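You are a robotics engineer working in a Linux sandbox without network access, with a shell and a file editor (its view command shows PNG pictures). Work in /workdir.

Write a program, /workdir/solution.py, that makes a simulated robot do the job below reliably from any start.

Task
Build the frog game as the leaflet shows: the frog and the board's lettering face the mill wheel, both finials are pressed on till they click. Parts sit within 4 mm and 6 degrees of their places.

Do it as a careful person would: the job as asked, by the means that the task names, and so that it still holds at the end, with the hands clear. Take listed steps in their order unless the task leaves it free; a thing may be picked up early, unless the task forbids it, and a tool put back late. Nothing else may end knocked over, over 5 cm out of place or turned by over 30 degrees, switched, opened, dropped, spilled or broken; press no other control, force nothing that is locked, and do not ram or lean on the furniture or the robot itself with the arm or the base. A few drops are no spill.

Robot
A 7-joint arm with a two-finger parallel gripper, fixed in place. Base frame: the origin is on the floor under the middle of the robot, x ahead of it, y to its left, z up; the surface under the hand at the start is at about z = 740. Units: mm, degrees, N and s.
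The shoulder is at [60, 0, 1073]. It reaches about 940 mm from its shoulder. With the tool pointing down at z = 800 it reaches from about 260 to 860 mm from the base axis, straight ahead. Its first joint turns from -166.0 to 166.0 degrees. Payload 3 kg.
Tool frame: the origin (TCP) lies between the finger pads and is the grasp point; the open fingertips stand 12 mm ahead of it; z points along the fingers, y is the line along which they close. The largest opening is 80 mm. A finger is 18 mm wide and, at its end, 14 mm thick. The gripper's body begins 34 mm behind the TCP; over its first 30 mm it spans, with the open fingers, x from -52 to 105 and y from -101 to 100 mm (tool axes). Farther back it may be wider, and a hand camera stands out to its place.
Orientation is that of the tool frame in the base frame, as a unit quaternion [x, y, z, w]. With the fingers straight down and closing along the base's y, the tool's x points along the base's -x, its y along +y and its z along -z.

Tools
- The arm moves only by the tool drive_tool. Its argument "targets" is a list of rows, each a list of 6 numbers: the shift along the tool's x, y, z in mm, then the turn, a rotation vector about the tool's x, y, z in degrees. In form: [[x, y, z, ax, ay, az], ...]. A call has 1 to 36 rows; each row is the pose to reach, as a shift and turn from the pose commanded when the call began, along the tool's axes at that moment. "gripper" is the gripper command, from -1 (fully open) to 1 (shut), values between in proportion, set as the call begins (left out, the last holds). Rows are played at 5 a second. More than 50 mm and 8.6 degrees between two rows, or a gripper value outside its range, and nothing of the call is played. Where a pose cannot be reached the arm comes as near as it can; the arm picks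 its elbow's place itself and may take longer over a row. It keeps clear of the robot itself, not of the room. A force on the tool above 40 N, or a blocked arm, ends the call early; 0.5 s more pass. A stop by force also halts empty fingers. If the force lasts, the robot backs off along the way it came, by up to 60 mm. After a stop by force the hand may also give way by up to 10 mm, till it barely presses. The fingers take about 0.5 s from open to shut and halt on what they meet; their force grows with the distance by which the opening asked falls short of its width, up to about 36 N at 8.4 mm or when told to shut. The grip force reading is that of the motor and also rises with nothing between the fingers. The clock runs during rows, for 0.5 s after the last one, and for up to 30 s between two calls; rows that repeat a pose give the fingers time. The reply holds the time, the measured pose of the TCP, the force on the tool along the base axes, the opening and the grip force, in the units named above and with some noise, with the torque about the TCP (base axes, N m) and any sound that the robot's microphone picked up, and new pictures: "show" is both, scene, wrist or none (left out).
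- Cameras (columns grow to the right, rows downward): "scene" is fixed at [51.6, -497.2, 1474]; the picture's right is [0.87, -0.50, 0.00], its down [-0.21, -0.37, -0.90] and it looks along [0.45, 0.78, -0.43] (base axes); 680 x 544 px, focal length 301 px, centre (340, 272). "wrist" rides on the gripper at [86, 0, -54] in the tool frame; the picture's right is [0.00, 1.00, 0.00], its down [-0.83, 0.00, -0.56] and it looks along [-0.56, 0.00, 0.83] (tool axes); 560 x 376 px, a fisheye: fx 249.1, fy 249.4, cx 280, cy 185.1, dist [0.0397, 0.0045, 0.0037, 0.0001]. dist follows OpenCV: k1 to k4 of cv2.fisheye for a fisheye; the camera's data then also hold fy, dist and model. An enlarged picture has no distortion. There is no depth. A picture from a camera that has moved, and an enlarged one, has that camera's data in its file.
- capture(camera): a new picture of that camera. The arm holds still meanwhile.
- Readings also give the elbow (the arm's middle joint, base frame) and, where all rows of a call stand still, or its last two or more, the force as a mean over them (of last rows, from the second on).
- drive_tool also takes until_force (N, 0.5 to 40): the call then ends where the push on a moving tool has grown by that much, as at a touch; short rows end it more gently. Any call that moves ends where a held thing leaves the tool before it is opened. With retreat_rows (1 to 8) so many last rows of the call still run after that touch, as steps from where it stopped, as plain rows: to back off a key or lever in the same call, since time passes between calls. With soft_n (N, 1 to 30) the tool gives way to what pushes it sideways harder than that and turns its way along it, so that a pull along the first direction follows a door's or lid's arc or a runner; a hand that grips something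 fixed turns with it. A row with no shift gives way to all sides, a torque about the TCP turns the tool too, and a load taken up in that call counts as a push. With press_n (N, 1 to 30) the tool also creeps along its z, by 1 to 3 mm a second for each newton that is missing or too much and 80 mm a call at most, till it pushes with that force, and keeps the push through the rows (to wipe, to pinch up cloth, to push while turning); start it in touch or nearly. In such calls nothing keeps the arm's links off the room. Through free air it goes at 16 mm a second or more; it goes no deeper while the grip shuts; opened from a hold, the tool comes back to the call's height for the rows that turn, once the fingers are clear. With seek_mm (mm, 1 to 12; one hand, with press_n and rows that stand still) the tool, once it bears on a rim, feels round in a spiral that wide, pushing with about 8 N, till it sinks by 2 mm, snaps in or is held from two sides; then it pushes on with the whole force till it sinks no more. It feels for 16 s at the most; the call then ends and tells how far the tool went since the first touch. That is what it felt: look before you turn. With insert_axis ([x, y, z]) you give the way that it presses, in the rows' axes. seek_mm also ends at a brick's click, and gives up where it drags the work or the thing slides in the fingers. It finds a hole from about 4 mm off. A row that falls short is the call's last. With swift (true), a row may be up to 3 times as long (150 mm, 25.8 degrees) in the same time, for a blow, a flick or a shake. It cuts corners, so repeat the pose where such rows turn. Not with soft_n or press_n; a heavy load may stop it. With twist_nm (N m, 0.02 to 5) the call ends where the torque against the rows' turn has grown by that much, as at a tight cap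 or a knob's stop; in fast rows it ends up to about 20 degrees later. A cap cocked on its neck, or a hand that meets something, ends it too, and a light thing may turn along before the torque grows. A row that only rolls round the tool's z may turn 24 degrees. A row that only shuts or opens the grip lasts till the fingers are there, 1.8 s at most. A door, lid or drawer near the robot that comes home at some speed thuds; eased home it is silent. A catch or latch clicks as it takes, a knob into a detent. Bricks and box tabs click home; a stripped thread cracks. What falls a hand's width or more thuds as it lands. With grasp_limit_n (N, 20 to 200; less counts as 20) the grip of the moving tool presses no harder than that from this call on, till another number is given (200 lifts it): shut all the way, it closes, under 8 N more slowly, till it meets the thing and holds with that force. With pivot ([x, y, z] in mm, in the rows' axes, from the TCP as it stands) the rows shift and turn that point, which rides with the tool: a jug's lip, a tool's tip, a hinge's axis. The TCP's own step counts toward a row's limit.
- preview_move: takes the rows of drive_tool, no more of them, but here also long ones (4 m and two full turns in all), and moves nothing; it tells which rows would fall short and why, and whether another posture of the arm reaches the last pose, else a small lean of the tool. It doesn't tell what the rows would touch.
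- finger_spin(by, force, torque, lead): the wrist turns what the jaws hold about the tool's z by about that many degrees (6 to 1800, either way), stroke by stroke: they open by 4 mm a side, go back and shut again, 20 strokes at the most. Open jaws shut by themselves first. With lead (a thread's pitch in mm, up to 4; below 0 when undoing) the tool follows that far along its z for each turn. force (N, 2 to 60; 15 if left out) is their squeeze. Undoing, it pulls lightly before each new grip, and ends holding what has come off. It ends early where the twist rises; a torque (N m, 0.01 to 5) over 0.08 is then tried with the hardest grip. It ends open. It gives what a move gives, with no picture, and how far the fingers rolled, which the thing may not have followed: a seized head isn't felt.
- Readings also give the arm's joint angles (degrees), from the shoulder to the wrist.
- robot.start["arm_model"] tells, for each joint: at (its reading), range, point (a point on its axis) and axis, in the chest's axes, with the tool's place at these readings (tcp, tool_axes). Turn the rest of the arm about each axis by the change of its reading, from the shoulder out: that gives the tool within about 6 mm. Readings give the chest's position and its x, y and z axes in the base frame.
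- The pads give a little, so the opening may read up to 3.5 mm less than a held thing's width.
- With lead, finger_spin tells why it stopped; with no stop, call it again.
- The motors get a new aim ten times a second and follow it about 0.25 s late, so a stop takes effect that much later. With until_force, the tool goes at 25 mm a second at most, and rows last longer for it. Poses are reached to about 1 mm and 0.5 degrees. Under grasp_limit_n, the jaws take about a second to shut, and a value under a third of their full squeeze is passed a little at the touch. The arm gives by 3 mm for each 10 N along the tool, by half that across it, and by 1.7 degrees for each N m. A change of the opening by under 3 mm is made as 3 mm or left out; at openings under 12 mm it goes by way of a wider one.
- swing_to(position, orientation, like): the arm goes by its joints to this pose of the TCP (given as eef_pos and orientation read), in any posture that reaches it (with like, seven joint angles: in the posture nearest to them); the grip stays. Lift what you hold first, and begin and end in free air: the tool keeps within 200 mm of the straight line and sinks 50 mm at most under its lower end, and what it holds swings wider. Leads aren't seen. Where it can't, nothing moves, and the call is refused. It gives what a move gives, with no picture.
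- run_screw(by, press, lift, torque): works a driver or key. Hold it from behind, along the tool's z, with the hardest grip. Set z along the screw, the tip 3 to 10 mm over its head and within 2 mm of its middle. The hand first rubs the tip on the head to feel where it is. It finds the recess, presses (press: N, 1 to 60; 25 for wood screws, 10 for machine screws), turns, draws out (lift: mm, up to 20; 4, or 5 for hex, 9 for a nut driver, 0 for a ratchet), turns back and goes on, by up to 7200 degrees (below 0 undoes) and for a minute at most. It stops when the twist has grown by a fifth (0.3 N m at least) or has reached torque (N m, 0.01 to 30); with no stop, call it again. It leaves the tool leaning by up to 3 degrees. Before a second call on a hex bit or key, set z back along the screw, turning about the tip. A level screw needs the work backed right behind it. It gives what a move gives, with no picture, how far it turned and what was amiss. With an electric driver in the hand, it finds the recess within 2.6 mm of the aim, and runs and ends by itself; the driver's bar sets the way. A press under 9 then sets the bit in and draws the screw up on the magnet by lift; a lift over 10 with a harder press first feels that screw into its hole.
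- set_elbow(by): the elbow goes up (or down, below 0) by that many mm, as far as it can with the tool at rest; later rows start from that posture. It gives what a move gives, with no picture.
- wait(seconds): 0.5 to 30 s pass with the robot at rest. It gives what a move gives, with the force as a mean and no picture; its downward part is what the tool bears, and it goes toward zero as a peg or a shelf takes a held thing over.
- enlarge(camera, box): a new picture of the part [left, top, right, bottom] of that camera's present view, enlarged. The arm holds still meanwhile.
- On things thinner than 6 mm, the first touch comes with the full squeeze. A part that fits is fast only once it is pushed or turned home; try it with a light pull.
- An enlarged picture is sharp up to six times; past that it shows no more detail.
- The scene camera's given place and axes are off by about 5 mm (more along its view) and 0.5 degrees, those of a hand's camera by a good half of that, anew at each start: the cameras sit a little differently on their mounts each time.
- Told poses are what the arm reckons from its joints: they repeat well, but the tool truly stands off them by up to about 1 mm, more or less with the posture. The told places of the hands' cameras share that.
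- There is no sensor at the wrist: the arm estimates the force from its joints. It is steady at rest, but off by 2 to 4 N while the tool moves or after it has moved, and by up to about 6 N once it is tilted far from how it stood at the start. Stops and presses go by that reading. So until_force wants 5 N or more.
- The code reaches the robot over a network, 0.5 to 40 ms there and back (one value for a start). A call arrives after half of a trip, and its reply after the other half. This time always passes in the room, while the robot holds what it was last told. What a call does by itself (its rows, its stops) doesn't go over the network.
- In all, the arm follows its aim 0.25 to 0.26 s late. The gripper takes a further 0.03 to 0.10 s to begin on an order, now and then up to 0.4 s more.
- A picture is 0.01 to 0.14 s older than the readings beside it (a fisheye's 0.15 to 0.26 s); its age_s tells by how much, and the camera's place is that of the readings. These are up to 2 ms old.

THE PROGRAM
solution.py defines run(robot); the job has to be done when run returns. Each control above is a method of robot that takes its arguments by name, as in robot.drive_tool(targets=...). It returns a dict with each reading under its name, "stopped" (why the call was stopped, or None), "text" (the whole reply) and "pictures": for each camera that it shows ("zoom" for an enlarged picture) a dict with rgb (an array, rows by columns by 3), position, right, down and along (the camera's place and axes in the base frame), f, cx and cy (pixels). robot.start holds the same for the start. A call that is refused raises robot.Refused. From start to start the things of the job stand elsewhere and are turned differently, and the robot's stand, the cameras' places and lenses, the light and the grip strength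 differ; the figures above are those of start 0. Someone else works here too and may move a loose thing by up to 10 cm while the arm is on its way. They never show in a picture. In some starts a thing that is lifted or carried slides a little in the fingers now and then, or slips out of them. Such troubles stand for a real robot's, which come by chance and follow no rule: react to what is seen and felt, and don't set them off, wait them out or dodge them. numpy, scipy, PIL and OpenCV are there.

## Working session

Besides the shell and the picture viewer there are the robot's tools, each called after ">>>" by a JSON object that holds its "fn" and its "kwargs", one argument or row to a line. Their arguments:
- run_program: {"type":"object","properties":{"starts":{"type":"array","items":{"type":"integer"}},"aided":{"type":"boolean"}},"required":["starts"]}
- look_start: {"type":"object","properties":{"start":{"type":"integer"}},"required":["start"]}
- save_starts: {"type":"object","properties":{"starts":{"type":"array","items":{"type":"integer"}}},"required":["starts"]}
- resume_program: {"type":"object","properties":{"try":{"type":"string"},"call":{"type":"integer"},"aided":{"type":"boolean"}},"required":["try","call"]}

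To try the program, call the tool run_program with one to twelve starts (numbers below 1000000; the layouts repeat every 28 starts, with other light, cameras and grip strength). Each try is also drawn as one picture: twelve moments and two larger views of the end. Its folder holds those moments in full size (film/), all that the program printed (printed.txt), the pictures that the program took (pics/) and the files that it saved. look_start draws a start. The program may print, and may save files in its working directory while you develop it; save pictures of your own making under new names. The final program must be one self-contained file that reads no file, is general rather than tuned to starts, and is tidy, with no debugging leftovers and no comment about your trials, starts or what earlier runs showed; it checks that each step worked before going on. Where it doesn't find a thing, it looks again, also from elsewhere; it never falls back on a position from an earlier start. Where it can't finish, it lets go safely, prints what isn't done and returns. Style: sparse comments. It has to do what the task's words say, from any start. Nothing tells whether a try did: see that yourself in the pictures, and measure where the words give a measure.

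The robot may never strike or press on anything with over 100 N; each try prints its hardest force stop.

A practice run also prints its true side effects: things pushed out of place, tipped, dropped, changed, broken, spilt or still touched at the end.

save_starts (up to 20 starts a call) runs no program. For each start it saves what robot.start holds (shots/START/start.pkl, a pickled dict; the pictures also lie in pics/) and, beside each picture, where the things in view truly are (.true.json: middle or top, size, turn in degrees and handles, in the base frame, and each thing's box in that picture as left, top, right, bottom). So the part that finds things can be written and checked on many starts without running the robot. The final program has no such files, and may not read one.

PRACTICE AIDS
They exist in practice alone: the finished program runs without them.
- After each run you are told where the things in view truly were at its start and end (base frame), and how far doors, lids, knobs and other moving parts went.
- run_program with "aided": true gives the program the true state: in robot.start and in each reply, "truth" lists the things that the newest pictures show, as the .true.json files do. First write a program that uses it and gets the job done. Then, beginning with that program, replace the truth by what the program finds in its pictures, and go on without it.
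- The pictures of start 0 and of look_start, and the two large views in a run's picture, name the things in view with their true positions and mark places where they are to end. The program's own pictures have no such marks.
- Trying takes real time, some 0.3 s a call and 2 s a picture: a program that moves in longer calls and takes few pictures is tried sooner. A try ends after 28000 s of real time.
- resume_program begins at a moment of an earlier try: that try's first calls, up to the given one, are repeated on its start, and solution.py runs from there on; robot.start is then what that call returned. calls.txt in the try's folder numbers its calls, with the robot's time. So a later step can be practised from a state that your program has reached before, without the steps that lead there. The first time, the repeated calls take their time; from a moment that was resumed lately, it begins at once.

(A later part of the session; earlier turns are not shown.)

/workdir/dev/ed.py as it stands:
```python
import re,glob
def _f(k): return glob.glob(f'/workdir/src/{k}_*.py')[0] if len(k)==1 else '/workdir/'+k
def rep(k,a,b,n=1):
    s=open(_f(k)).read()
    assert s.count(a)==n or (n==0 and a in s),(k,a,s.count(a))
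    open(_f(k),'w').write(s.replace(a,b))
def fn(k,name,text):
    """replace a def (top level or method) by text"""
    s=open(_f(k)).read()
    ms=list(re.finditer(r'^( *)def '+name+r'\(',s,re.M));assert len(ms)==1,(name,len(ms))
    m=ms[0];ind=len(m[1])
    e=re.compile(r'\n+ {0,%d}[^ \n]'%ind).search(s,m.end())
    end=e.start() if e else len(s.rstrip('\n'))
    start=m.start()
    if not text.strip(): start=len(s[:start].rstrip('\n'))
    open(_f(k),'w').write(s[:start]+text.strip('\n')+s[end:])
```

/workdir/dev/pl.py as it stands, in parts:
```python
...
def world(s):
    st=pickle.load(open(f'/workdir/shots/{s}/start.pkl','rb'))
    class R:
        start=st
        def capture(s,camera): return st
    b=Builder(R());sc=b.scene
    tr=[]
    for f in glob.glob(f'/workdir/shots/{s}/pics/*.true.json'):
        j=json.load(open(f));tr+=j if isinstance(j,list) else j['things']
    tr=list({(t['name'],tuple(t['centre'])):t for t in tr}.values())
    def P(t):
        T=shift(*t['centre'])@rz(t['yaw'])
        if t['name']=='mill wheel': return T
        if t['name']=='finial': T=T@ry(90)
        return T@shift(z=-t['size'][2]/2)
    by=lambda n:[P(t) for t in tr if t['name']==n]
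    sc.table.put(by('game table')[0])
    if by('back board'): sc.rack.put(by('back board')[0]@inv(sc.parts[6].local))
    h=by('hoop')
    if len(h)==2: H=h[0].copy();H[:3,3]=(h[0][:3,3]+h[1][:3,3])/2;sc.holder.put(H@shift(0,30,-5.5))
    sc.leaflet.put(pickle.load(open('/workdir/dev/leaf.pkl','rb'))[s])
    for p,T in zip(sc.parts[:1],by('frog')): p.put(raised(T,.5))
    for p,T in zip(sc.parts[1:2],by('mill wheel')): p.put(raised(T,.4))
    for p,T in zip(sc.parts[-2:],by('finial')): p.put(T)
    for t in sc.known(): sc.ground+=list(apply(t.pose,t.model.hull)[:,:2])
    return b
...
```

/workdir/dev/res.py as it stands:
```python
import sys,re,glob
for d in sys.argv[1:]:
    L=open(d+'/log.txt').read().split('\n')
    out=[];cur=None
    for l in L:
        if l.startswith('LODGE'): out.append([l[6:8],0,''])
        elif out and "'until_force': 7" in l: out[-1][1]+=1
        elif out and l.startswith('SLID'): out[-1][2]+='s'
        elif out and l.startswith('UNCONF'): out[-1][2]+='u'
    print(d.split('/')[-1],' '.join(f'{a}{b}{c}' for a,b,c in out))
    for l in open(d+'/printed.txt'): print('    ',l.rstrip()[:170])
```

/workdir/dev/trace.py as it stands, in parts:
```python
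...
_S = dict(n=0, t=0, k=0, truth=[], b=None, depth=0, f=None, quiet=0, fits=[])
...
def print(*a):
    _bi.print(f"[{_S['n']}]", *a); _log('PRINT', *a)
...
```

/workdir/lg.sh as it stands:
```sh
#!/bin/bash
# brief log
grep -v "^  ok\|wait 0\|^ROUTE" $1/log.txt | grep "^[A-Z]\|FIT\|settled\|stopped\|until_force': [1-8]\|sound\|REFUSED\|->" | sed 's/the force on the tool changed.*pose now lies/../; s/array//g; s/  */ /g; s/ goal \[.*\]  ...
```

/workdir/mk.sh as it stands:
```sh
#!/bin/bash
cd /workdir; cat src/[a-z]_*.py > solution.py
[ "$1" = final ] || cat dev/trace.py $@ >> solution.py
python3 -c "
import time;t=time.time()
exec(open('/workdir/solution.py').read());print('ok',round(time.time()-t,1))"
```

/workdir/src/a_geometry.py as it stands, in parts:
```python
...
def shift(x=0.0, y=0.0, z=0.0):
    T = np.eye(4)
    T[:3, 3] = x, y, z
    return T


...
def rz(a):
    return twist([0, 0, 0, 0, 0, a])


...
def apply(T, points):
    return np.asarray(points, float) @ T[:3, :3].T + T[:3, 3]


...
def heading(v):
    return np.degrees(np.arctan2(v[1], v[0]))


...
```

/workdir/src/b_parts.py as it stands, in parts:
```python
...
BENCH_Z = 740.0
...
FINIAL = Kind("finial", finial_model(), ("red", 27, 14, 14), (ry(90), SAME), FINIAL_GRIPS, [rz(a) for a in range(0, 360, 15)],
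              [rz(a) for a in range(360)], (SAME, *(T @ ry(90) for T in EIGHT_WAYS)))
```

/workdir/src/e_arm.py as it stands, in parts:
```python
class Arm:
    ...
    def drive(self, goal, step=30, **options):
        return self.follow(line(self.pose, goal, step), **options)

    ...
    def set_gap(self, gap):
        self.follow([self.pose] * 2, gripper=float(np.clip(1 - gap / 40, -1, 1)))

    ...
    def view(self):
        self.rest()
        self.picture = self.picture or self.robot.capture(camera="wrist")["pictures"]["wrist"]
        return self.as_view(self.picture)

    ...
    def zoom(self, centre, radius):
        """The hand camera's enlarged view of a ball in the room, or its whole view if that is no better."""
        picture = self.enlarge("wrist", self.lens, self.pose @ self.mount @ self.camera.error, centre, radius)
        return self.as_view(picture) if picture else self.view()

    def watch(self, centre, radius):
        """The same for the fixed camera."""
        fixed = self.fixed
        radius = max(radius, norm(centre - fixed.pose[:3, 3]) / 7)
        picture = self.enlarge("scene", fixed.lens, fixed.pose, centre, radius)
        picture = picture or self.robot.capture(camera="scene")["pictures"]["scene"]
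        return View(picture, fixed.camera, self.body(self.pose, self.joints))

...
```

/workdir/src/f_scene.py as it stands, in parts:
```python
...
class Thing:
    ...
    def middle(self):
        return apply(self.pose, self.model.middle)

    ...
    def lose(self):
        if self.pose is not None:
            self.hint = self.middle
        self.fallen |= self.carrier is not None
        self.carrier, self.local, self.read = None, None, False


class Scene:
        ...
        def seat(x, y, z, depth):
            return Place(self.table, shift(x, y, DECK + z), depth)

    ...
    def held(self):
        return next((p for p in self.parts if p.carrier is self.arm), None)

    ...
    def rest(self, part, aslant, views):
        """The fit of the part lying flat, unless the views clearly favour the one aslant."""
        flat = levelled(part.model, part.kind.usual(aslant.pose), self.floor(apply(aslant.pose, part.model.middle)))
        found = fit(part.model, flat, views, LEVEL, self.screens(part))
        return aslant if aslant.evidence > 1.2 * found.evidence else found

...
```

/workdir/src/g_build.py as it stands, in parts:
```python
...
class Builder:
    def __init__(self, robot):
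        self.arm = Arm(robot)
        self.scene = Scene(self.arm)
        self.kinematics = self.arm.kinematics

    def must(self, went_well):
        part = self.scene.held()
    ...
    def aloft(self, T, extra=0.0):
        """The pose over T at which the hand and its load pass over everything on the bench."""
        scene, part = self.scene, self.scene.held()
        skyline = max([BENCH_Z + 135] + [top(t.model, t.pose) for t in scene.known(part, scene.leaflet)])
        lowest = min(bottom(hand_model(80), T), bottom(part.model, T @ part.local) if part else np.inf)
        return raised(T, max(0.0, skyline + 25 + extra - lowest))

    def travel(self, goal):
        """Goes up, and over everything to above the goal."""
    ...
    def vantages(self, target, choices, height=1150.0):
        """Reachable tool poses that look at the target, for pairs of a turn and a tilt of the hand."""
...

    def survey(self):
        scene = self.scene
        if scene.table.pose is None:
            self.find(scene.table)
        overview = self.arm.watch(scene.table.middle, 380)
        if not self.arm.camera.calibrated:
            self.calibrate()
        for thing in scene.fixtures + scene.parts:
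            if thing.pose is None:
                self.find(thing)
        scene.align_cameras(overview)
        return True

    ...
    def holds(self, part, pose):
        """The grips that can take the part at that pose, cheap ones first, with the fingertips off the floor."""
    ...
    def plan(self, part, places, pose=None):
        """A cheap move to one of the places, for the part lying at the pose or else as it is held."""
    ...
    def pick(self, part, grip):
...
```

```bash
cd /workdir; python3 dev/res.py runs/022*  | grep -v "^  "; grep "#20[0-8] " runs/022_start45/log.txt | cut -c1-150; ./lg.sh runs/022_start45 150 | awk '/slipped/{f=1} f' | grep -v " search \| rest \|triangulate\|spot_in" | sed 's/ d \[[^]]*\]//' | awk '/follow_leads/{split($0,a,"/"); if(a[2]+0<0.3)next} {print}' | head -60
```

```text
022_start28 fr1 mi1 ho2 ho2ss fi1 co1 co1 ba1 si1 si1 fi1 fi1 fi1u
022_start38 fr1 mi1 ho1s ho4 co1 fi0s fi1 co1 ba1 si1 si1 fi1 fi1 fi1
022_start44 fr1 mi1 ho1 ho1 co1 co1 ba1 si1 si1s fi4s fi1
022_start45 fr1 mi1 ho1 ho1 co1 co0
  #200 252s drive 2 {'gripper': 1.0} [649.9, 480.6, 843.0] F [-0.8, 0.0, 0.4] g 22.1 
  #201 253s drive 5 {} [650.2, 481.1, 866.9] F [-2.4, -1.9, -1.0] g 22.1 
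  #202 254s wait 0 {'seconds': 0.5} [650.4, 481.2, 867.1] F [-2.4, -1.9, -1.1] g 22.1 
  #204 257s drive 7 {} [650.8, 481.1, 1037.6] F [-1.3, -1.9, -1.8] g 22.1 
  #205 258s swing 0 {} [514.7, 666.6, 1038.0] F [-7.4, 5.4, 0.2] g 0.0 the held thing left the tool; the commanded pose is now the measured one sound 
  #206 260s drive 2 {'gripper': -1.0} [511.8, 667.7, 1036.8] F [-2.2, 0.0, 0.3] g 79.8 
  #207 261s wait 0 {'seconds': 0.5} [511.8, 667.7, 1036.8] F [-2.2, 0.0, 0.3] g 79.8 
PRINT corner post: it slipped out of the fingers
FIND corner post
 FIT138 follow_leads corner post q=0.77/0.73 n=122 [457. 668. 804.] -145/90 tr [ 42.4 61.7 -52.6] -87/90
 FIT164 follow_leads corner post q=0.52/0.31 n=160 [432. 826. 726.] -121/89 tr [ 66.9 -96.2 24.9] -87/90
 FIT245 follow_leads corner post q=0.88/0.63 n=160 [172. 612. 854.] -54/0 tr [ 0.2 -0.1 -1. ] 35/0
 FIT321 follow_leads corner post q=0.49/0.36 n=109 [158. 623. 873.] -117/0 tr [ 14. -11.5 -19.7] 35/0
 -> (1.6, ([-0., 0., 97.]), ([-0. , -0.21, -0.98]), ([ 0., 1., -0.]), 36.0, 'game table', ([385., 766., 791.])) 0.3s
PICK corner post
 FIT322 measure corner post q=0.44/0.29 n=494 [158. 623. 872.] -118/0 tr [ 13.7 -11.1 -18.9] 35/0
 FIT324 measure corner post q=0.39/0.24 n=142 [158. 622. 873.] -109/0 tr [ 13.9 -9.7 -19.6] 35/0
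PRINT corner post: it is not where it was
FIND corner post
 FIT372 follow_leads corner post q=0.33/0.33 n=186 [210. 558. 814.] 6/88 tr [-38.3 54.3 38.5] 35/0
 FIT378 follow_leads corner post q=0.53/0.32 n=254 [152. 860. 810.] 94/0 tr [ 20.1 -248.4 42.7] 35/0
 FIT428 follow_leads corner post q=0.54/0.43 n=191 [224. 542. 813.] 36/90 tr [-51.8 69.8 39.9] 35/0
 FIT478 follow_leads corner post q=0.64/0.44 n=253 [430. 688. 830.] 31/88 tr [ 68.5 42.4 -79.5] -87/90
NUDGE corner post
 FIT479 measure corner post q=0.56/0.35 n=790 [432. 688. 828.] 35/90 tr [ 67.5 41.6 -76.8] -87/90
 FIT481 measure corner post q=0.38/0.25 n=276 [432. 688. 828.] 36/90 tr [ 67.1 42.1 -76.7] -87/90
PRINT corner post: it is not where it was
FIND corner post
 FIT486 follow_leads corner post q=0.87/0.62 n=111 [104. 600. 788.] 103/1 tr [68.2 12.4 64.6] 35/0
 -> (1.1, ([ 0., -0., 97.]), ([-0. , -0.21, -0.98]), ([ 0., 1., -0.]), 36.0, 'game table', ([385., 766., 791.])) 0.7s
PICK corner post
 FIT487 measure corner post q=0.47/0.25 n=334 [104. 600. 788.] 103/0 tr [67.9 12.2 65.1] 35/0
 FIT489 measure corner post q=0.35/0.12 n=246 [104. 600. 803.] 100/0 tr [67.7 12.2 50.4] 35/0
PRINT corner post: it is not where it was
FIND corner post
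 FIT596 follow_leads corner post q=0.29/0.30 n=262 [212. 550. 821.] -69/90 tr [-40.4 61.6 32.2] 35/0
 FIT648 follow_leads corner post q=0.55/0.42 n=204 [425. 695. 830.] 39/89 tr [ 73.6 34.9 -78.8] -87/90
NUDGE corner post
 FIT649 measure corner post q=0.50/0.34 n=787 [427. 697. 829.] 35/90 tr [ 72.5 32.9 -77.6] -87/90
 FIT651 measure corner post q=0.50/0.30 n=277 [425. 699. 829.] 35/90 tr [ 73.5 31.4 -77.6] -87/90
PRINT corner post: it is not where it was
FIND corner post
 FIT660 follow_leads corner post q=0.51/0.44 n=257 [464. 662. 821.] 34/90 tr [ 35.4 67.9 -70.2] -87/90
 -> (4.9, ([ -5.4, 0. , 104.4]), ([ 0.57, 0. , -0.82]), ([-1., 0., -1.]), 36.0, 'game table', ([385., 766., 791.])) 0.3s
PICK corner post
 FIT661 measure corner post q=0.38/0.31 n=604 [464. 661. 816.] -137/90 tr [ 34.7 69.2 -65.3] -87/90
 FIT663 measure corner post q=0.35/0.40 n=165 [465. 661. 821.] -142/90 tr [ 34.2 68.9 -70.1] -87/90
 settled [-0.05 0.67 -0.38] [ 0.05 -0.01 -0.08] q [43. 57. 4. 75. 64. 59. 58.]
PRINT corner post: the fingers did not close on it
 -> (4.0, ([-5.4, -0. , 97. ]), ([ 0.57, 0. , -0.82]), ([-1., 0., -1.]), 36.0, 'game table', ([385., 766., 791.])) 0.2s
PICK corner post
 FIT665 measure corner post q=0.34/0.25 n=588 [464. 660. 814.] -125/87 tr [ 35.1 69.9 -63.1] -87/90
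 FIT667 measure corner post q=0.34/0.39 n=167 [466. 662. 821.] 34/90 tr [ 33.5 68. -70.2] -87/90
 settled [-0.27 0.5 -0.2 ] [ 0.2 0.15 -0.14] q [43. 58. 5. 74. 63. 59. 59.]
PRINT corner post: the fingers did not close on it
 -> (4.1, ([-5.4, 0. , 97. ]), ([ 0.57, 0. , -0.82]), ([-1., 0., -1.]), 36.0, 'game table', ([385., 766., 791.])) 0.2s
PICK corner post
 FIT669 measure corner post q=0.29/0.25 n=638 [464. 661. 819.] -139/90 tr [ 35.2 68.9 -67.9] -87/90
 FIT671 measure corner post q=0.35/0.38 n=167 [466. 663. 821.] 37/90 tr [ 32.9 66.9 -70.1] -87/90
 settled [-0.36 -0.35 0.13] [-0.62 0.22 -0.14] q [43. 57. 5. 74. 64. 58. 58.]
PRINT corner post: the fingers did not close on it
LET_GO
PRINT Not done: corner post, back board, side board, side board, finial, finial.
PRINT end 1906s real 3053s cpu 1699s
```

View /workdir/runs/022_start45/film.png

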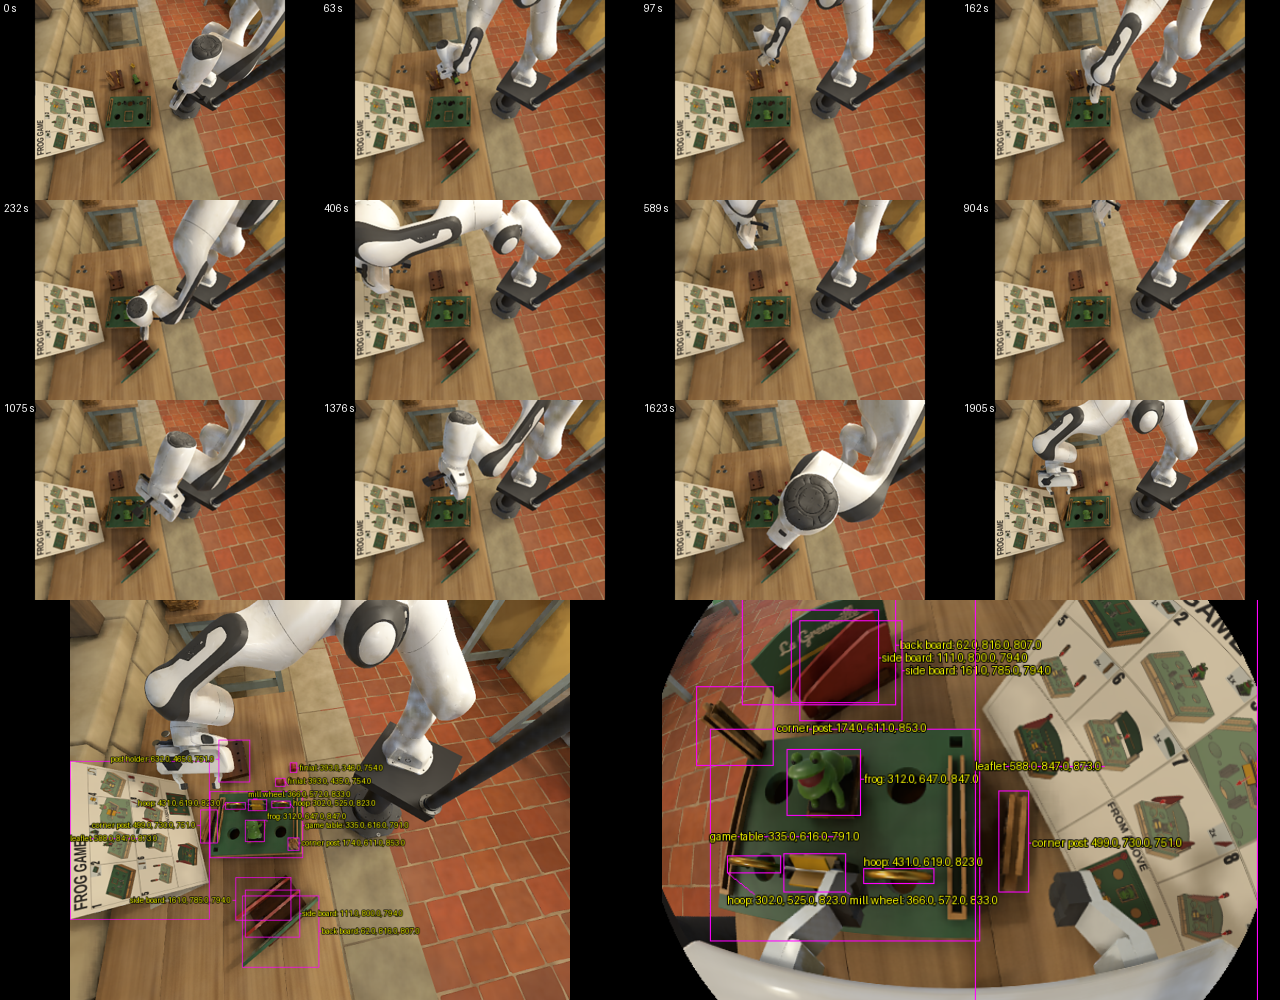

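```bash
cd /workdir && cp -r src /tmp/src_v2 && rm -rf runs/022_start45/pics runs/022_start45/f[1-9]??.* && cat > /tmp/e.py <<'E'
import sys,re;sys.path.insert(0,'/workdir/dev')
from ed import *
rep('g','''    def survey(self):
''','''    def tour(self):
        """Goes round the lookouts, which together see behind everything on the bench."""
        arm, table = self.arm, self.scene.table
        if not self.lookouts:
            r, a = norm(table.middle[:2]), heading(table.middle)
            for turn, radius, angles in ((0, r - 120, (-35, -8, 22)), (180, min(r + 170, 830), (32, 13, -13, -32))):
                for b in angles:
                    self.lookouts += self.vantages(apply(rz(a + b), [radius, 0, BENCH_Z]), [(turn, 15), (turn - 25, 15), (turn + 25, 15)])[:1]
        for T in self.lookouts:
            self.travel(T)
            if arm.gap < 75:
                arm.set_gap(80)
            yield arm.view()

    def survey(self):
''')
rep('g','''        self.kinematics = self.arm.kinematics
''','''        self.kinematics = self.arm.kinematics
        self.lookouts = []
''')
E
python3 /tmp/e.py && cat > dev/x_collect.py <<'E'


def _pack(b, v): return dict(v.lens, error=v.camera.error, fixed=v.camera is not b.arm.camera, screens=[T for _, T in v.screens], rgb=cv2.imencode('.png', v.lens['rgb'][..., ::-1])[1])
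def _round(b, k, part, seen):
    arm, sc = b.arm, b.scene
    full, tr = [], {}
    for v in b.tour():
        full.append(_pack(b, v))
        for t in _S['truth']: tr[t['name'], tuple(np.round(t['centre']))] = t
    zooms, me = [], None
    if part:
        c = [t for t in tr.values() if t['name'] == part.name and all(norm(np.subtract(t['centre'], s['centre'])) > 3 for s in seen if s['name'] == part.name)]
        c = c or [t for t in tr.values() if t['name'] == part.name and norm((t['centre'] - part.hint)[:2]) < 30]
        if c:
            me = min(c, key=lambda t: norm(t['centre'] - part.hint)); p = np.array(me['centre'])
            for T in b.vantages(p, ((0, 5), (180, 15), (90, 5), (-90, 5), (0, 20), (180, 28)))[:3]:
                b.travel(T); zooms.append(_pack(b, arm.zoom(p, part.model.radius + 30)))
            zooms.append(_pack(b, arm.watch(p, part.model.radius + 30)))
        print(part.name, part.hint.round(), me and (me['centre'], me.get('tilt')))
    _pk.dump(dict(full=full, zooms=zooms, truth=list(tr.values()), me=me, part=part and sc.parts.index(part), hint=part and part.hint, ground=sc.ground,
                  things=[(t.name, t.pose, t.carrier and t.carrier.name) for t in sc.fixtures + sc.parts]), open(f'r{k:02d}.pkl', 'wb'))
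    return list(tr.values())
def _build(b):
    _S['b'] = b; arm, sc = b.arm, b.scene
    b.survey()
    rng = np.random.default_rng(int(arm.lens['rgb'].sum()))
    seen = _round(b, 0, None, [])
    order = [0, 1, rng.integers(2, 4), rng.integers(4, 6), *rng.permutation([6, rng.integers(7, 9)]), rng.integers(9, 11)]
    for k, i in enumerate(rng.permutation(order)):
        part = sc.parts[i]
        try:
            for _ in range(3):
                if not sc.held():
                    g = (m := b.plan(part, [part.seat], part.pose) if part.seat.stand.pose is not None else None) and m.grip or next(b.holds(part, part.pose), None)
                    if g: b.pick(part, g)
            if not sc.held(): continue
            goal = (part.seat.pose if part.kind is not FINIAL else sc.parts[rng.integers(4, 6)].seat.pose) @ inv(part.local)
            A = b.aloft(arm.pose, 35 * (i > 4)); f = rng.choice([0, .3, .6, .9])
            arm.drive(A); arm.drive(shift(*f * (goal - A)[:2, 3]) @ A @ rz(rng.uniform(-40, 40) * f))
            arm.set_gap(arm.gap + 14); arm.rest(); part.lose(); arm.set_gap(80)
        except Trouble as e:
            print(part.name, e)
            if sc.held(): part.lose(); arm.set_gap(80)
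        if part.pose is None: seen = _round(b, k + 1, part, seen)
Builder.build = _build
E
./mk.sh dev/x_collect.py
```

```text
[0] ok 0.9
```

>>> {"fn": "run_program", "kwargs": {
  "starts": [45,46],
  "aided": true
}}

```text
start 45: the program ran to its end; ended at 450 s after 345 calls; force stops 0; side effects: none; picture: runs/023_start45/film.png
truly, at the start (base frame, mm): game table middle [332.0, 614.0, 791.0], turned 36.0 degrees; corner post middle [605.0, 519.0, 808.0], turned -39.0 degrees; hoop middle [578.0, 470.0, 779.0], turned -39.0 degrees; corner post middle [651.0, 481.0, 808.0], turned -39.0 degrees; hoop middle [648.0, 413.0, 779.0], turned -39.0 degrees; back board middle [62.0, 816.0, 807.0], turned 73.0 degrees; side board middle [111.0, 800.0, 794.0], turned -17.0 degrees; side board middle [161.0, 785.0, 794.0], turned -17.0 degrees; frog middle [482.0, 372.0, 777.0], turned 63.0 degrees; mill wheel middle [610.0, 270.0, 754.0], turned 176.0 degrees; finial middle [393.0, 435.0, 754.0], turned 58.0 degrees; finial middle [393.0, 346.0, 754.0], turned -45.0 degrees
truly, at the end (base frame, mm): game table middle [332.0, 614.0, 791.0], turned 36.0 degrees; corner post middle [605.0, 519.0, 808.0], turned -39.0 degrees; hoop middle [578.0, 470.0, 779.0], turned -39.0 degrees; corner post middle [651.0, 482.0, 808.0], turned -39.0 degrees; hoop middle [648.0, 413.0, 779.0], turned -39.0 degrees; back board middle [190.0, 738.0, 799.0], turned 68.0 degrees; side board middle [111.0, 800.0, 794.0], turned -17.0 degrees; side board middle [161.0, 785.0, 794.0], turned -17.0 degrees; frog middle [428.0, 452.0, 777.0], turned 53.0 degrees; mill wheel middle [606.0, 258.0, 754.0], turned 117.0 degrees; finial middle [294.0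, 585.0, 824.0], turned 143.0 degrees; finial middle [393.0, 346.0, 754.0], turned -45.0 degrees; post holder middle [632.0, 465.0, 751.0], turned -39.0 degrees
[100] corner post [651. 481. 998.] ([651.0, 482.0, 808.0], 0)
[113] hoop it slipped out of the fingers
[146] hoop [646. 414. 804.] ([648.0, 413.0, 779.0], 0)
[195] finial [261. 541. 949.] ([294.0, 585.0, 824.0], 90)
[244] frog [429. 453. 939.] ([428.0, 452.0, 777.0], 0)
[294] back board [191. 739. 996.] ([190.0, 738.0, 799.0], 0)
[343] mill wheel [610. 270. 915.] ([606.0, 258.0, 754.0], 90)
[345] Not done: frog, mill wheel, hoop, hoop, corner post, corner post, back board, side board, side board, finial, finial.
[345] end 450s real 395s cpu 35s

start 46: the program ran to its end; ended at 473 s after 371 calls; force stops 0; side effects: fg hoop2 was dropped, not set down; fg back was dropped, not set down; fg frog was dropped, not set down; picture: runs/023_start46/film.png
truly, at the start (base frame, mm): game table middle [383.0, 514.0, 791.0], turned -45.0 degrees; corner post middle [640.0, 425.0, 808.0], turned -40.0 degrees; hoop middle [613.0, 376.0, 779.0], turned -40.0 degrees; corner post middle [686.0, 387.0, 808.0], turned -40.0 degrees; hoop middle [682.0, 319.0, 779.0], turned -40.0 degrees; back board middle [174.0, 726.0, 807.0], turned 38.0 degrees; side board middle [206.0, 685.0, 794.0], turned -52.0 degrees; side board middle [238.0, 644.0, 794.0], turned -52.0 degrees; frog middle [498.0, 331.0, 777.0], turned 160.0 degrees; mill wheel middle [559.0, 229.0, 754.0], turned -73.0 degrees; finial middle [612.0, 74.0, 754.0], turned -88.0 degrees; finial middle [360.0, 319.0, 754.0], turned 114.0 degrees
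truly, at the end (base frame, mm): game table middle [383.0, 514.0, 791.0], turned -45.0 degrees; corner post middle [640.0, 425.0, 808.0], turned -40.0 degrees; hoop middle [613.0, 376.0, 779.0], turned -40.0 degrees; corner post middle [558.0, 451.0, 751.0], turned -49.0 degrees; hoop middle [569.0, 231.0, 759.0], turned -87.0 degrees; back board middle [174.0, 725.0, 807.0], turned 38.0 degrees; side board middle [206.0, 684.0, 794.0], turned -52.0 degrees; side board middle [238.0, 644.0, 794.0], turned -52.0 degrees; frog middle [564.0, 320.0, 759.0], turned -71.0 degrees; mill wheel middle [541.0, 223.0, 754.0], turned -60.0 degrees; finial middle [612.0, 74.0, 754.0], turned -88.0 degrees; finial middle [392.0, 441.0, 824.0], turned -142.0 degrees; post holder middle [667.0, 371.0, 751.0], turned -40.0 degrees
[106] finial [416. 372. 951.] ([392.0, 441.0, 824.0], 90)
[157] corner post [600. 447. 998.] ([538.0, 417.0, 751.0], 90)
[208] back board [175. 726. 994.] ([174.0, 725.0, 807.0], 0)
[217] side board the arm was stopped: stopped in row 5: the force on the tool changed by as much as was asked; the commanded pose now lies on the row's line, as far along as the tool got
[268] mill wheel [560. 229. 915.] ([560.0, 228.0, 754.0], 0)
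[319] hoop [514. 380. 933.] ([569.0, 231.0, 759.0], 59)
[369] frog [472. 395. 938.] ([564.0, 320.0, 759.0], 99)
[371] Not done: frog, mill wheel, hoop, hoop, corner post, corner post, back board, side board, side board, finial, finial.
[371] end 473s real 423s cpu 32s
```

```bash
cd /workdir && sed -i 's/f = rng.choice(\[0, .3, .6, .9\])/f = rng.uniform(0.02, 1)/' dev/x_collect.py && sed -i 's/^Builder.build = _build/Builder.build = _build; Builder.finish = lambda b: None/' dev/x_collect.py && ./mk.sh dev/x_collect.py
```

```text
[0] ok 1.0
```

>>> {"fn": "run_program", "kwargs": {
  "starts": [47,48,49,50,51,52],
  "aided": true
}}

```text
start 47: the program ran to its end; ended at 511 s after 402 calls; force stops 0; side effects: none; picture: runs/024_start47/film.png
truly, at the start (base frame, mm): game table middle [322.0, 554.0, 791.0], turned 17.0 degrees; corner post middle [541.0, 426.0, 808.0], turned -15.0 degrees; hoop middle [536.0, 370.0, 779.0], turned -15.0 degrees; corner post middle [599.0, 410.0, 808.0], turned -15.0 degrees; hoop middle [623.0, 346.0, 779.0], turned -15.0 degrees; back board middle [164.0, 861.0, 807.0], turned 18.0 degrees; side board middle [180.0, 812.0, 794.0], turned -72.0 degrees; side board middle [196.0, 762.0, 794.0], turned -72.0 degrees; frog middle [465.0, 298.0, 777.0], turned 34.0 degrees; mill wheel middle [437.0, 227.0, 754.0], turned -45.0 degrees; finial middle [558.0, 167.0, 754.0], turned 79.0 degrees; finial middle [633.0, 187.0, 754.0], turned -100.0 degrees; board rack middle [180.0, 812.0, 753.0], turned -72.0 degrees
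truly, at the end (base frame, mm): game table middle [322.0, 554.0, 791.0], turned 17.0 degrees; corner post middle [269.0, 553.0, 872.0], turned -5.0 degrees; hoop middle [291.0, 397.0, 744.0], turned -69.0 degrees; corner post middle [599.0, 410.0, 808.0], turned -15.0 degrees; hoop middle [623.0, 346.0, 779.0], turned -15.0 degrees; back board middle [181.0, 821.0, 803.0], turned 23.0 degrees; side board middle [181.0, 808.0, 794.0], turned -72.0 degrees; side board middle [195.0, 763.0, 794.0], turned -73.0 degrees; frog middle [317.0, 564.0, 853.0], turned 61.0 degrees; mill wheel middle [421.0, 268.0, 754.0], turned -33.0 degrees; finial middle [477.0, 348.0, 754.0], turned -141.0 degrees; finial middle [633.0, 187.0, 754.0], turned -100.0 degrees; post holder middle [588.0, 387.0, 751.0], turned -15.0 degrees; throwing disc middle [937.0, 484.0, 743.0], turned -45.0 degrees; throwing disc middle [993.0, 463.0, 743.0], turned -45.0 degrees
[121] corner post [269. 553. 962.] ([269.0, 553.0, 872.0], 0)
[171] finial [465. 491. 949.] ([477.0, 348.0, 754.0], 90)
[221] mill wheel [424. 269. 914.] ([421.0, 268.0, 754.0], 0)
[272] hoop [474. 396. 933.] ([291.0, 397.0, 744.0], 90)
[321] back board [175. 843. 994.] ([181.0, 820.0, 803.0], 23)
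[371] frog [325. 567. 938.] ([317.0, 564.0, 853.0], 0)
[378] side board the board rack is not where it was
[402]                             ~~~~~~~~~~~~^~~~~~~~~~~
TypeError: unsupported operand type(s) for -: 'list' and 'NoneType'

[402] end 511s real 480s cpu 36s

start 48: the program ran to its end; ended at 511 s after 398 calls; force stops 0; side effects: fg hoop2 was dropped, not set down; fg back was dropped, not set down; fg side2 was dropped, not set down; picture: runs/024_start48/film.png
truly, at the start (base frame, mm): game table middle [478.0, 492.0, 791.0], turned -26.0 degrees; corner post middle [710.0, 357.0, 808.0], turned -45.0 degrees; hoop middle [678.0, 311.0, 779.0], turned -45.0 degrees; corner post middle [753.0, 314.0, 808.0], turned -45.0 degrees; hoop middle [742.0, 247.0, 779.0], turned -45.0 degrees; back board middle [202.0, 719.0, 807.0], turned 28.0 degrees; side board middle [226.0, 673.0, 794.0], turned -62.0 degrees; side board middle [251.0, 627.0, 794.0], turned -62.0 degrees; frog middle [567.0, 183.0, 777.0], turned -130.0 degrees; mill wheel middle [657.0, 65.0, 754.0], turned -30.0 degrees; finial middle [601.0, 274.0, 754.0], turned -140.0 degrees; finial middle [761.0, 137.0, 754.0], turned -156.0 degrees; board rack middle [226.0, 673.0, 753.0], turned -62.0 degrees
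truly, at the end (base frame, mm): game table middle [478.0, 492.0, 791.0], turned -26.0 degrees; corner post middle [710.0, 357.0, 808.0], turned -45.0 degrees; hoop middle [676.0, 306.0, 779.0], turned -45.0 degrees; corner post middle [694.0, 504.0, 751.0], turned -147.0 degrees; hoop middle [694.0, 299.0, 789.0], turned -150.0 degrees; back board middle [449.0, 652.0, 807.0], turned 48.0 degrees; side board middle [226.0, 673.0, 794.0], turned -62.0 degrees; side board middle [287.0, 607.0, 786.0], turned -61.0 degrees; frog middle [499.0, 522.0, 853.0], turned -135.0 degrees; finial middle [601.0, 274.0, 754.0], turned -140.0 degrees; finial middle [719.0, 287.0, 781.0], turned -8.0 degrees; post holder middle [732.0, 300.0, 751.0], turned -45.0 degrees; leaflet middle [639.0, 751.0, 873.0], turned -47.0 degrees
[98] back board [487. 590. 995.] ([449.0, 652.0, 807.0], 95)
[149] hoop [605. 355. 934.] ([676.0, 306.0, 779.0], 13)
[200] side board [283. 604. 982.] ([287.0, 607.0, 786.0], 0)
[250] frog [496. 524. 936.] ([499.0, 522.0, 853.0], 0)
[300] finial [709. 297. 950.] ([719.0, 287.0, 781.0], 71)
[349] mill wheel [478. 400. 913.] ([108.0, -169.0, 57.0], 90)
[398] corner post [654. 490. 997.] ([694.0, 504.0, 751.0], 90)
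[398] end 511s real 483s cpu 28s

start 49: the program ran to its end; ended at 496 s after 388 calls; force stops 0; side effects: fg frog was dropped, not set down; fg back was dropped, not set down; fg hoop2 was dropped, not set down; picture: runs/024_start49/film.png
truly, at the start (base frame, mm): game table middle [360.0, 425.0, 791.0], turned 46.0 degrees; corner post middle [632.0, 401.0, 808.0], turned -46.0 degrees; hoop middle [600.0, 355.0, 779.0], turned -46.0 degrees; corner post middle [674.0, 358.0, 808.0], turned -46.0 degrees; hoop middle [663.0, 291.0, 779.0], turned -46.0 degrees; back board middle [196.0, 651.0, 807.0], turned 18.0 degrees; side board middle [212.0, 602.0, 794.0], turned -72.0 degrees; side board middle [228.0, 552.0, 794.0], turned -72.0 degrees; frog middle [422.0, 208.0, 777.0], turned 131.0 degrees; mill wheel middle [542.0, 127.0, 754.0], turned 42.0 degrees; finial middle [537.0, 302.0, 754.0], turned -32.0 degrees; finial middle [717.0, 109.0, 754.0], turned 30.0 degrees; board rack middle [212.0, 602.0, 753.0], turned -72.0 degrees
truly, at the end (base frame, mm): game table middle [360.0, 425.0, 791.0], turned 46.0 degrees; corner post middle [632.0, 401.0, 808.0], turned -46.0 degrees; hoop middle [600.0, 355.0, 779.0], turned -46.0 degrees; corner post middle [395.0, 578.0, 872.0], turned -63.0 degrees; hoop middle [658.0, 296.0, 795.0], turned -46.0 degrees; back board middle [249.0, 500.0, 804.0], turned 20.0 degrees; side board middle [212.0, 602.0, 794.0], turned -72.0 degrees; side board middle [224.0, 556.0, 794.0], turned -72.0 degrees; frog middle [376.0, 225.0, 759.0], turned -145.0 degrees; mill wheel middle [406.0, 378.0, 825.0], turned 20.0 degrees; finial middle [463.0, 454.0, 765.0], turned 75.0 degrees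; finial middle [717.0, 109.0, 754.0], turned 30.0 degrees; post holder middle [653.0, 344.0, 751.0], turned -46.0 degrees; leaflet middle [527.0, 728.0, 873.0], turned -46.0 degrees
[96] corner post [395. 578. 997.] ([395.0, 578.0, 872.0], 0)
[147] back board [256. 550. 994.] ([249.0, 500.0, 804.0], 68)
[198] hoop [658. 295. 933.] ([658.0, 296.0, 795.0], 0)
[205] side board it is not where it was
[238] side board [228. 552. 794.] ([224.0, 556.0, 794.0], 8)
[288] mill wheel [406. 375. 914.] ([406.0, 378.0, 825.0], 37)
[338] frog [377. 329. 938.] ([376.0, 225.0, 759.0], 99)
[388] finial [458. 441. 950.] ([463.0, 454.0, 765.0], 0)
[388] end 495s real 444s cpu 30s

start 50: the program ran to its end; ended at 501 s after 393 calls; force stops 0; side effects: fg finial2 on the floor; fg back was dropped, not set down; fg hoop1 was dropped, not set down; fg side2 was dropped, not set down; picture: runs/024_start50/film.png
truly, at the start (base frame, mm): game table middle [334.0, 542.0, 791.0], turned 28.0 degrees; corner post middle [562.0, 458.0, 808.0], turned -38.0 degrees; hoop middle [536.0, 408.0, 779.0], turned -38.0 degrees; corner post middle [610.0, 421.0, 808.0], turned -38.0 degrees; hoop middle [607.0, 353.0, 779.0], turned -38.0 degrees; back board middle [97.0, 784.0, 807.0], turned 42.0 degrees; side board middle [132.0, 746.0, 794.0], turned -48.0 degrees; side board middle [167.0, 708.0, 794.0], turned -48.0 degrees; frog middle [462.0, 279.0, 777.0], turned -62.0 degrees; mill wheel middle [575.0, 220.0, 754.0], turned -60.0 degrees; finial middle [392.0, 311.0, 754.0], turned 36.0 degrees; finial middle [471.0, 372.0, 754.0], turned 108.0 degrees; board rack middle [132.0, 746.0, 753.0], turned -48.0 degrees
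truly, at the end (base frame, mm): game table middle [334.0, 542.0, 791.0], turned 28.0 degrees; corner post middle [238.0, 541.0, 809.0], turned -2.0 degrees; hoop middle [469.0, 445.0, 744.0], turned -35.0 degrees; corner post middle [610.0, 421.0, 808.0], turned -38.0 degrees; hoop middle [607.0, 353.0, 779.0], turned -38.0 degrees; back board middle [195.0, 685.0, 768.0], turned 42.0 degrees; side board middle [131.0, 747.0, 794.0], turned -48.0 degrees; side board middle [149.0, 634.0, 759.0], turned -42.0 degrees; frog middle [532.0, 300.0, 777.0], turned -63.0 degrees; mill wheel middle [362.0, 493.0, 816.0], turned -36.0 degrees; finial middle [300.0, 411.0, 824.0], turned 116.0 degrees; board rack middle [132.0, 747.0, 753.0], turned -48.0 degrees; leaflet middle [571.0, 799.0, 873.0], turned -42.0 degrees
[96] side board [179. 646. 982.] ([163.0, 624.0, 786.0], 0)
[102] frog it is not where it was
[135] frog [462. 278. 777.] ([532.0, 300.0, 777.0], 0)
[186] corner post [253. 539. 962.] ([238.0, 541.0, 809.0], 21)
[237] hoop [457. 424. 933.] ([469.0, 445.0, 744.0], 90)
[291] mill wheel [366. 484. 915.] ([362.0, 493.0, 816.0], 43)
[342] finial [301. 412. 949.] ([300.0, 411.0, 824.0], 90)
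[393] back board [251. 656. 994.] ([195.0, 685.0, 768.0], 69)
[393] end 501s real 457s cpu 32s

start 51: the program ran to its end; ended at 498 s after 403 calls; force stops 0; side effects: fg finial1 on the floor; fg side1 on the floor; picture: runs/024_start51/film.png
truly, at the start (base frame, mm): game table middle [325.0, 540.0, 791.0], turned -126.0 degrees; corner post middle [543.0, 463.0, 808.0], turned -32.0 degrees; hoop middle [522.0, 411.0, 779.0], turned -32.0 degrees; corner post middle [593.0, 432.0, 808.0], turned -32.0 degrees; hoop middle [598.0, 364.0, 779.0], turned -32.0 degrees; back board middle [143.0, 801.0, 807.0], turned 11.0 degrees; side board middle [153.0, 750.0, 794.0], turned -79.0 degrees; side board middle [163.0, 699.0, 794.0], turned -79.0 degrees; frog middle [450.0, 227.0, 777.0], turned -39.0 degrees; mill wheel middle [541.0, 206.0, 754.0], turned 89.0 degrees; finial middle [395.0, 319.0, 754.0], turned 177.0 degrees; finial middle [618.0, 159.0, 754.0], turned 52.0 degrees; post holder middle [576.0, 413.0, 751.0], turned -32.0 degrees
truly, at the end (base frame, mm): game table middle [325.0, 540.0, 791.0], turned -126.0 degrees; corner post middle [520.0, 574.0, 751.0], turned 39.0 degrees; hoop middle [522.0, 412.0, 779.0], turned -32.0 degrees; corner post middle [594.0, 432.0, 808.0], turned -32.0 degrees; hoop middle [600.0, 364.0, 779.0], turned -32.0 degrees; back board middle [181.0, 646.0, 805.0], turned 41.0 degrees; side board middle [-267.0, 137.0, 31.0], turned 163.0 degrees; side board middle [161.0, 704.0, 794.0], turned -79.0 degrees; frog middle [469.0, 256.0, 777.0], turned -9.0 degrees; mill wheel middle [418.0, 326.0, 754.0], turned 119.0 degrees; finial middle [362.0, -133.0, 14.0], turned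 6.0 degrees; finial middle [506.0, 206.0, 757.0], turned -110.0 degrees; post holder middle [576.0, 413.0, 751.0], turned -32.0 degrees
[100] back board [285. 628. 995.] ([195.0, 680.0, 816.0], 57)
[150] mill wheel [434. 355. 914.] ([418.0, 326.0, 754.0], 90)
[163] hoop it slipped out of the fingers
[196] hoop [599. 363. 802.] ([600.0, 364.0, 779.0], 0)
[242] side board [166. 709. 982.] ([-255.0, 127.0, 35.0], 75)
[298] corner post [525. 501. 963.] ([520.0, 574.0, 751.0], 90)
[348] frog [427. 303. 938.] ([469.0, 256.0, 777.0], 0)
[402] finial [520. 231. 949.] ([506.0, 206.0, 757.0], 0)
[402] end 498s real 509s cpu 35s

start 52: the program ran to its end; ended at 122 s after 92 calls; force stops 0; side effects: fg side2 on the floor; picture: runs/024_start52/film.png
truly, at the start (base frame, mm): game table middle [436.0, 538.0, 791.0], turned -37.0 degrees; corner post middle [686.0, 472.0, 808.0], turned -40.0 degrees; hoop middle [658.0, 424.0, 779.0], turned -40.0 degrees; corner post middle [732.0, 433.0, 808.0], turned -40.0 degrees; hoop middle [726.0, 365.0, 779.0], turned -40.0 degrees; back board middle [165.0, 733.0, 807.0], turned 54.0 degrees; side board middle [208.0, 703.0, 794.0], turned -36.0 degrees; side board middle [250.0, 672.0, 794.0], turned -36.0 degrees; frog middle [576.0, 221.0, 777.0], turned -74.0 degrees; mill wheel middle [780.0, 204.0, 754.0], turned 118.0 degrees; finial middle [688.0, 164.0, 754.0], turned -110.0 degrees; finial middle [651.0, 295.0, 754.0], turned 130.0 degrees; board rack middle [208.0, 703.0, 753.0], turned -36.0 degrees
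truly, at the end (base frame, mm): game table middle [436.0, 538.0, 791.0], turned -37.0 degrees; corner post middle [686.0, 472.0, 808.0], turned -40.0 degrees; hoop middle [658.0, 424.0, 779.0], turned -40.0 degrees; corner post middle [732.0, 433.0, 808.0], turned -40.0 degrees; hoop middle [726.0, 365.0, 779.0], turned -40.0 degrees; back board middle [166.0, 733.0, 807.0], turned 54.0 degrees; side board middle [208.0, 702.0, 794.0], turned -36.0 degrees; side board middle [-251.0, 57.0, 43.0], turned -7.0 degrees; frog middle [576.0, 221.0, 777.0], turned -74.0 degrees; mill wheel middle [780.0, 204.0, 754.0], turned 118.0 degrees; finial middle [688.0, 164.0, 754.0], turned -110.0 degrees; finial middle [651.0, 295.0, 754.0], turned 130.0 degrees
[91] side board [311. 629. 982.] ([-247.0, 56.0, 44.0], 94)
[91] frog there is no free way there
[91] hoop there is no free way there
[91] corner post there is no free way there
[91] mill wheel there is no free way there
[91] finial there is no free way there
[91] back board there is no free way there
[91] end 122s real 138s cpu 17s
```

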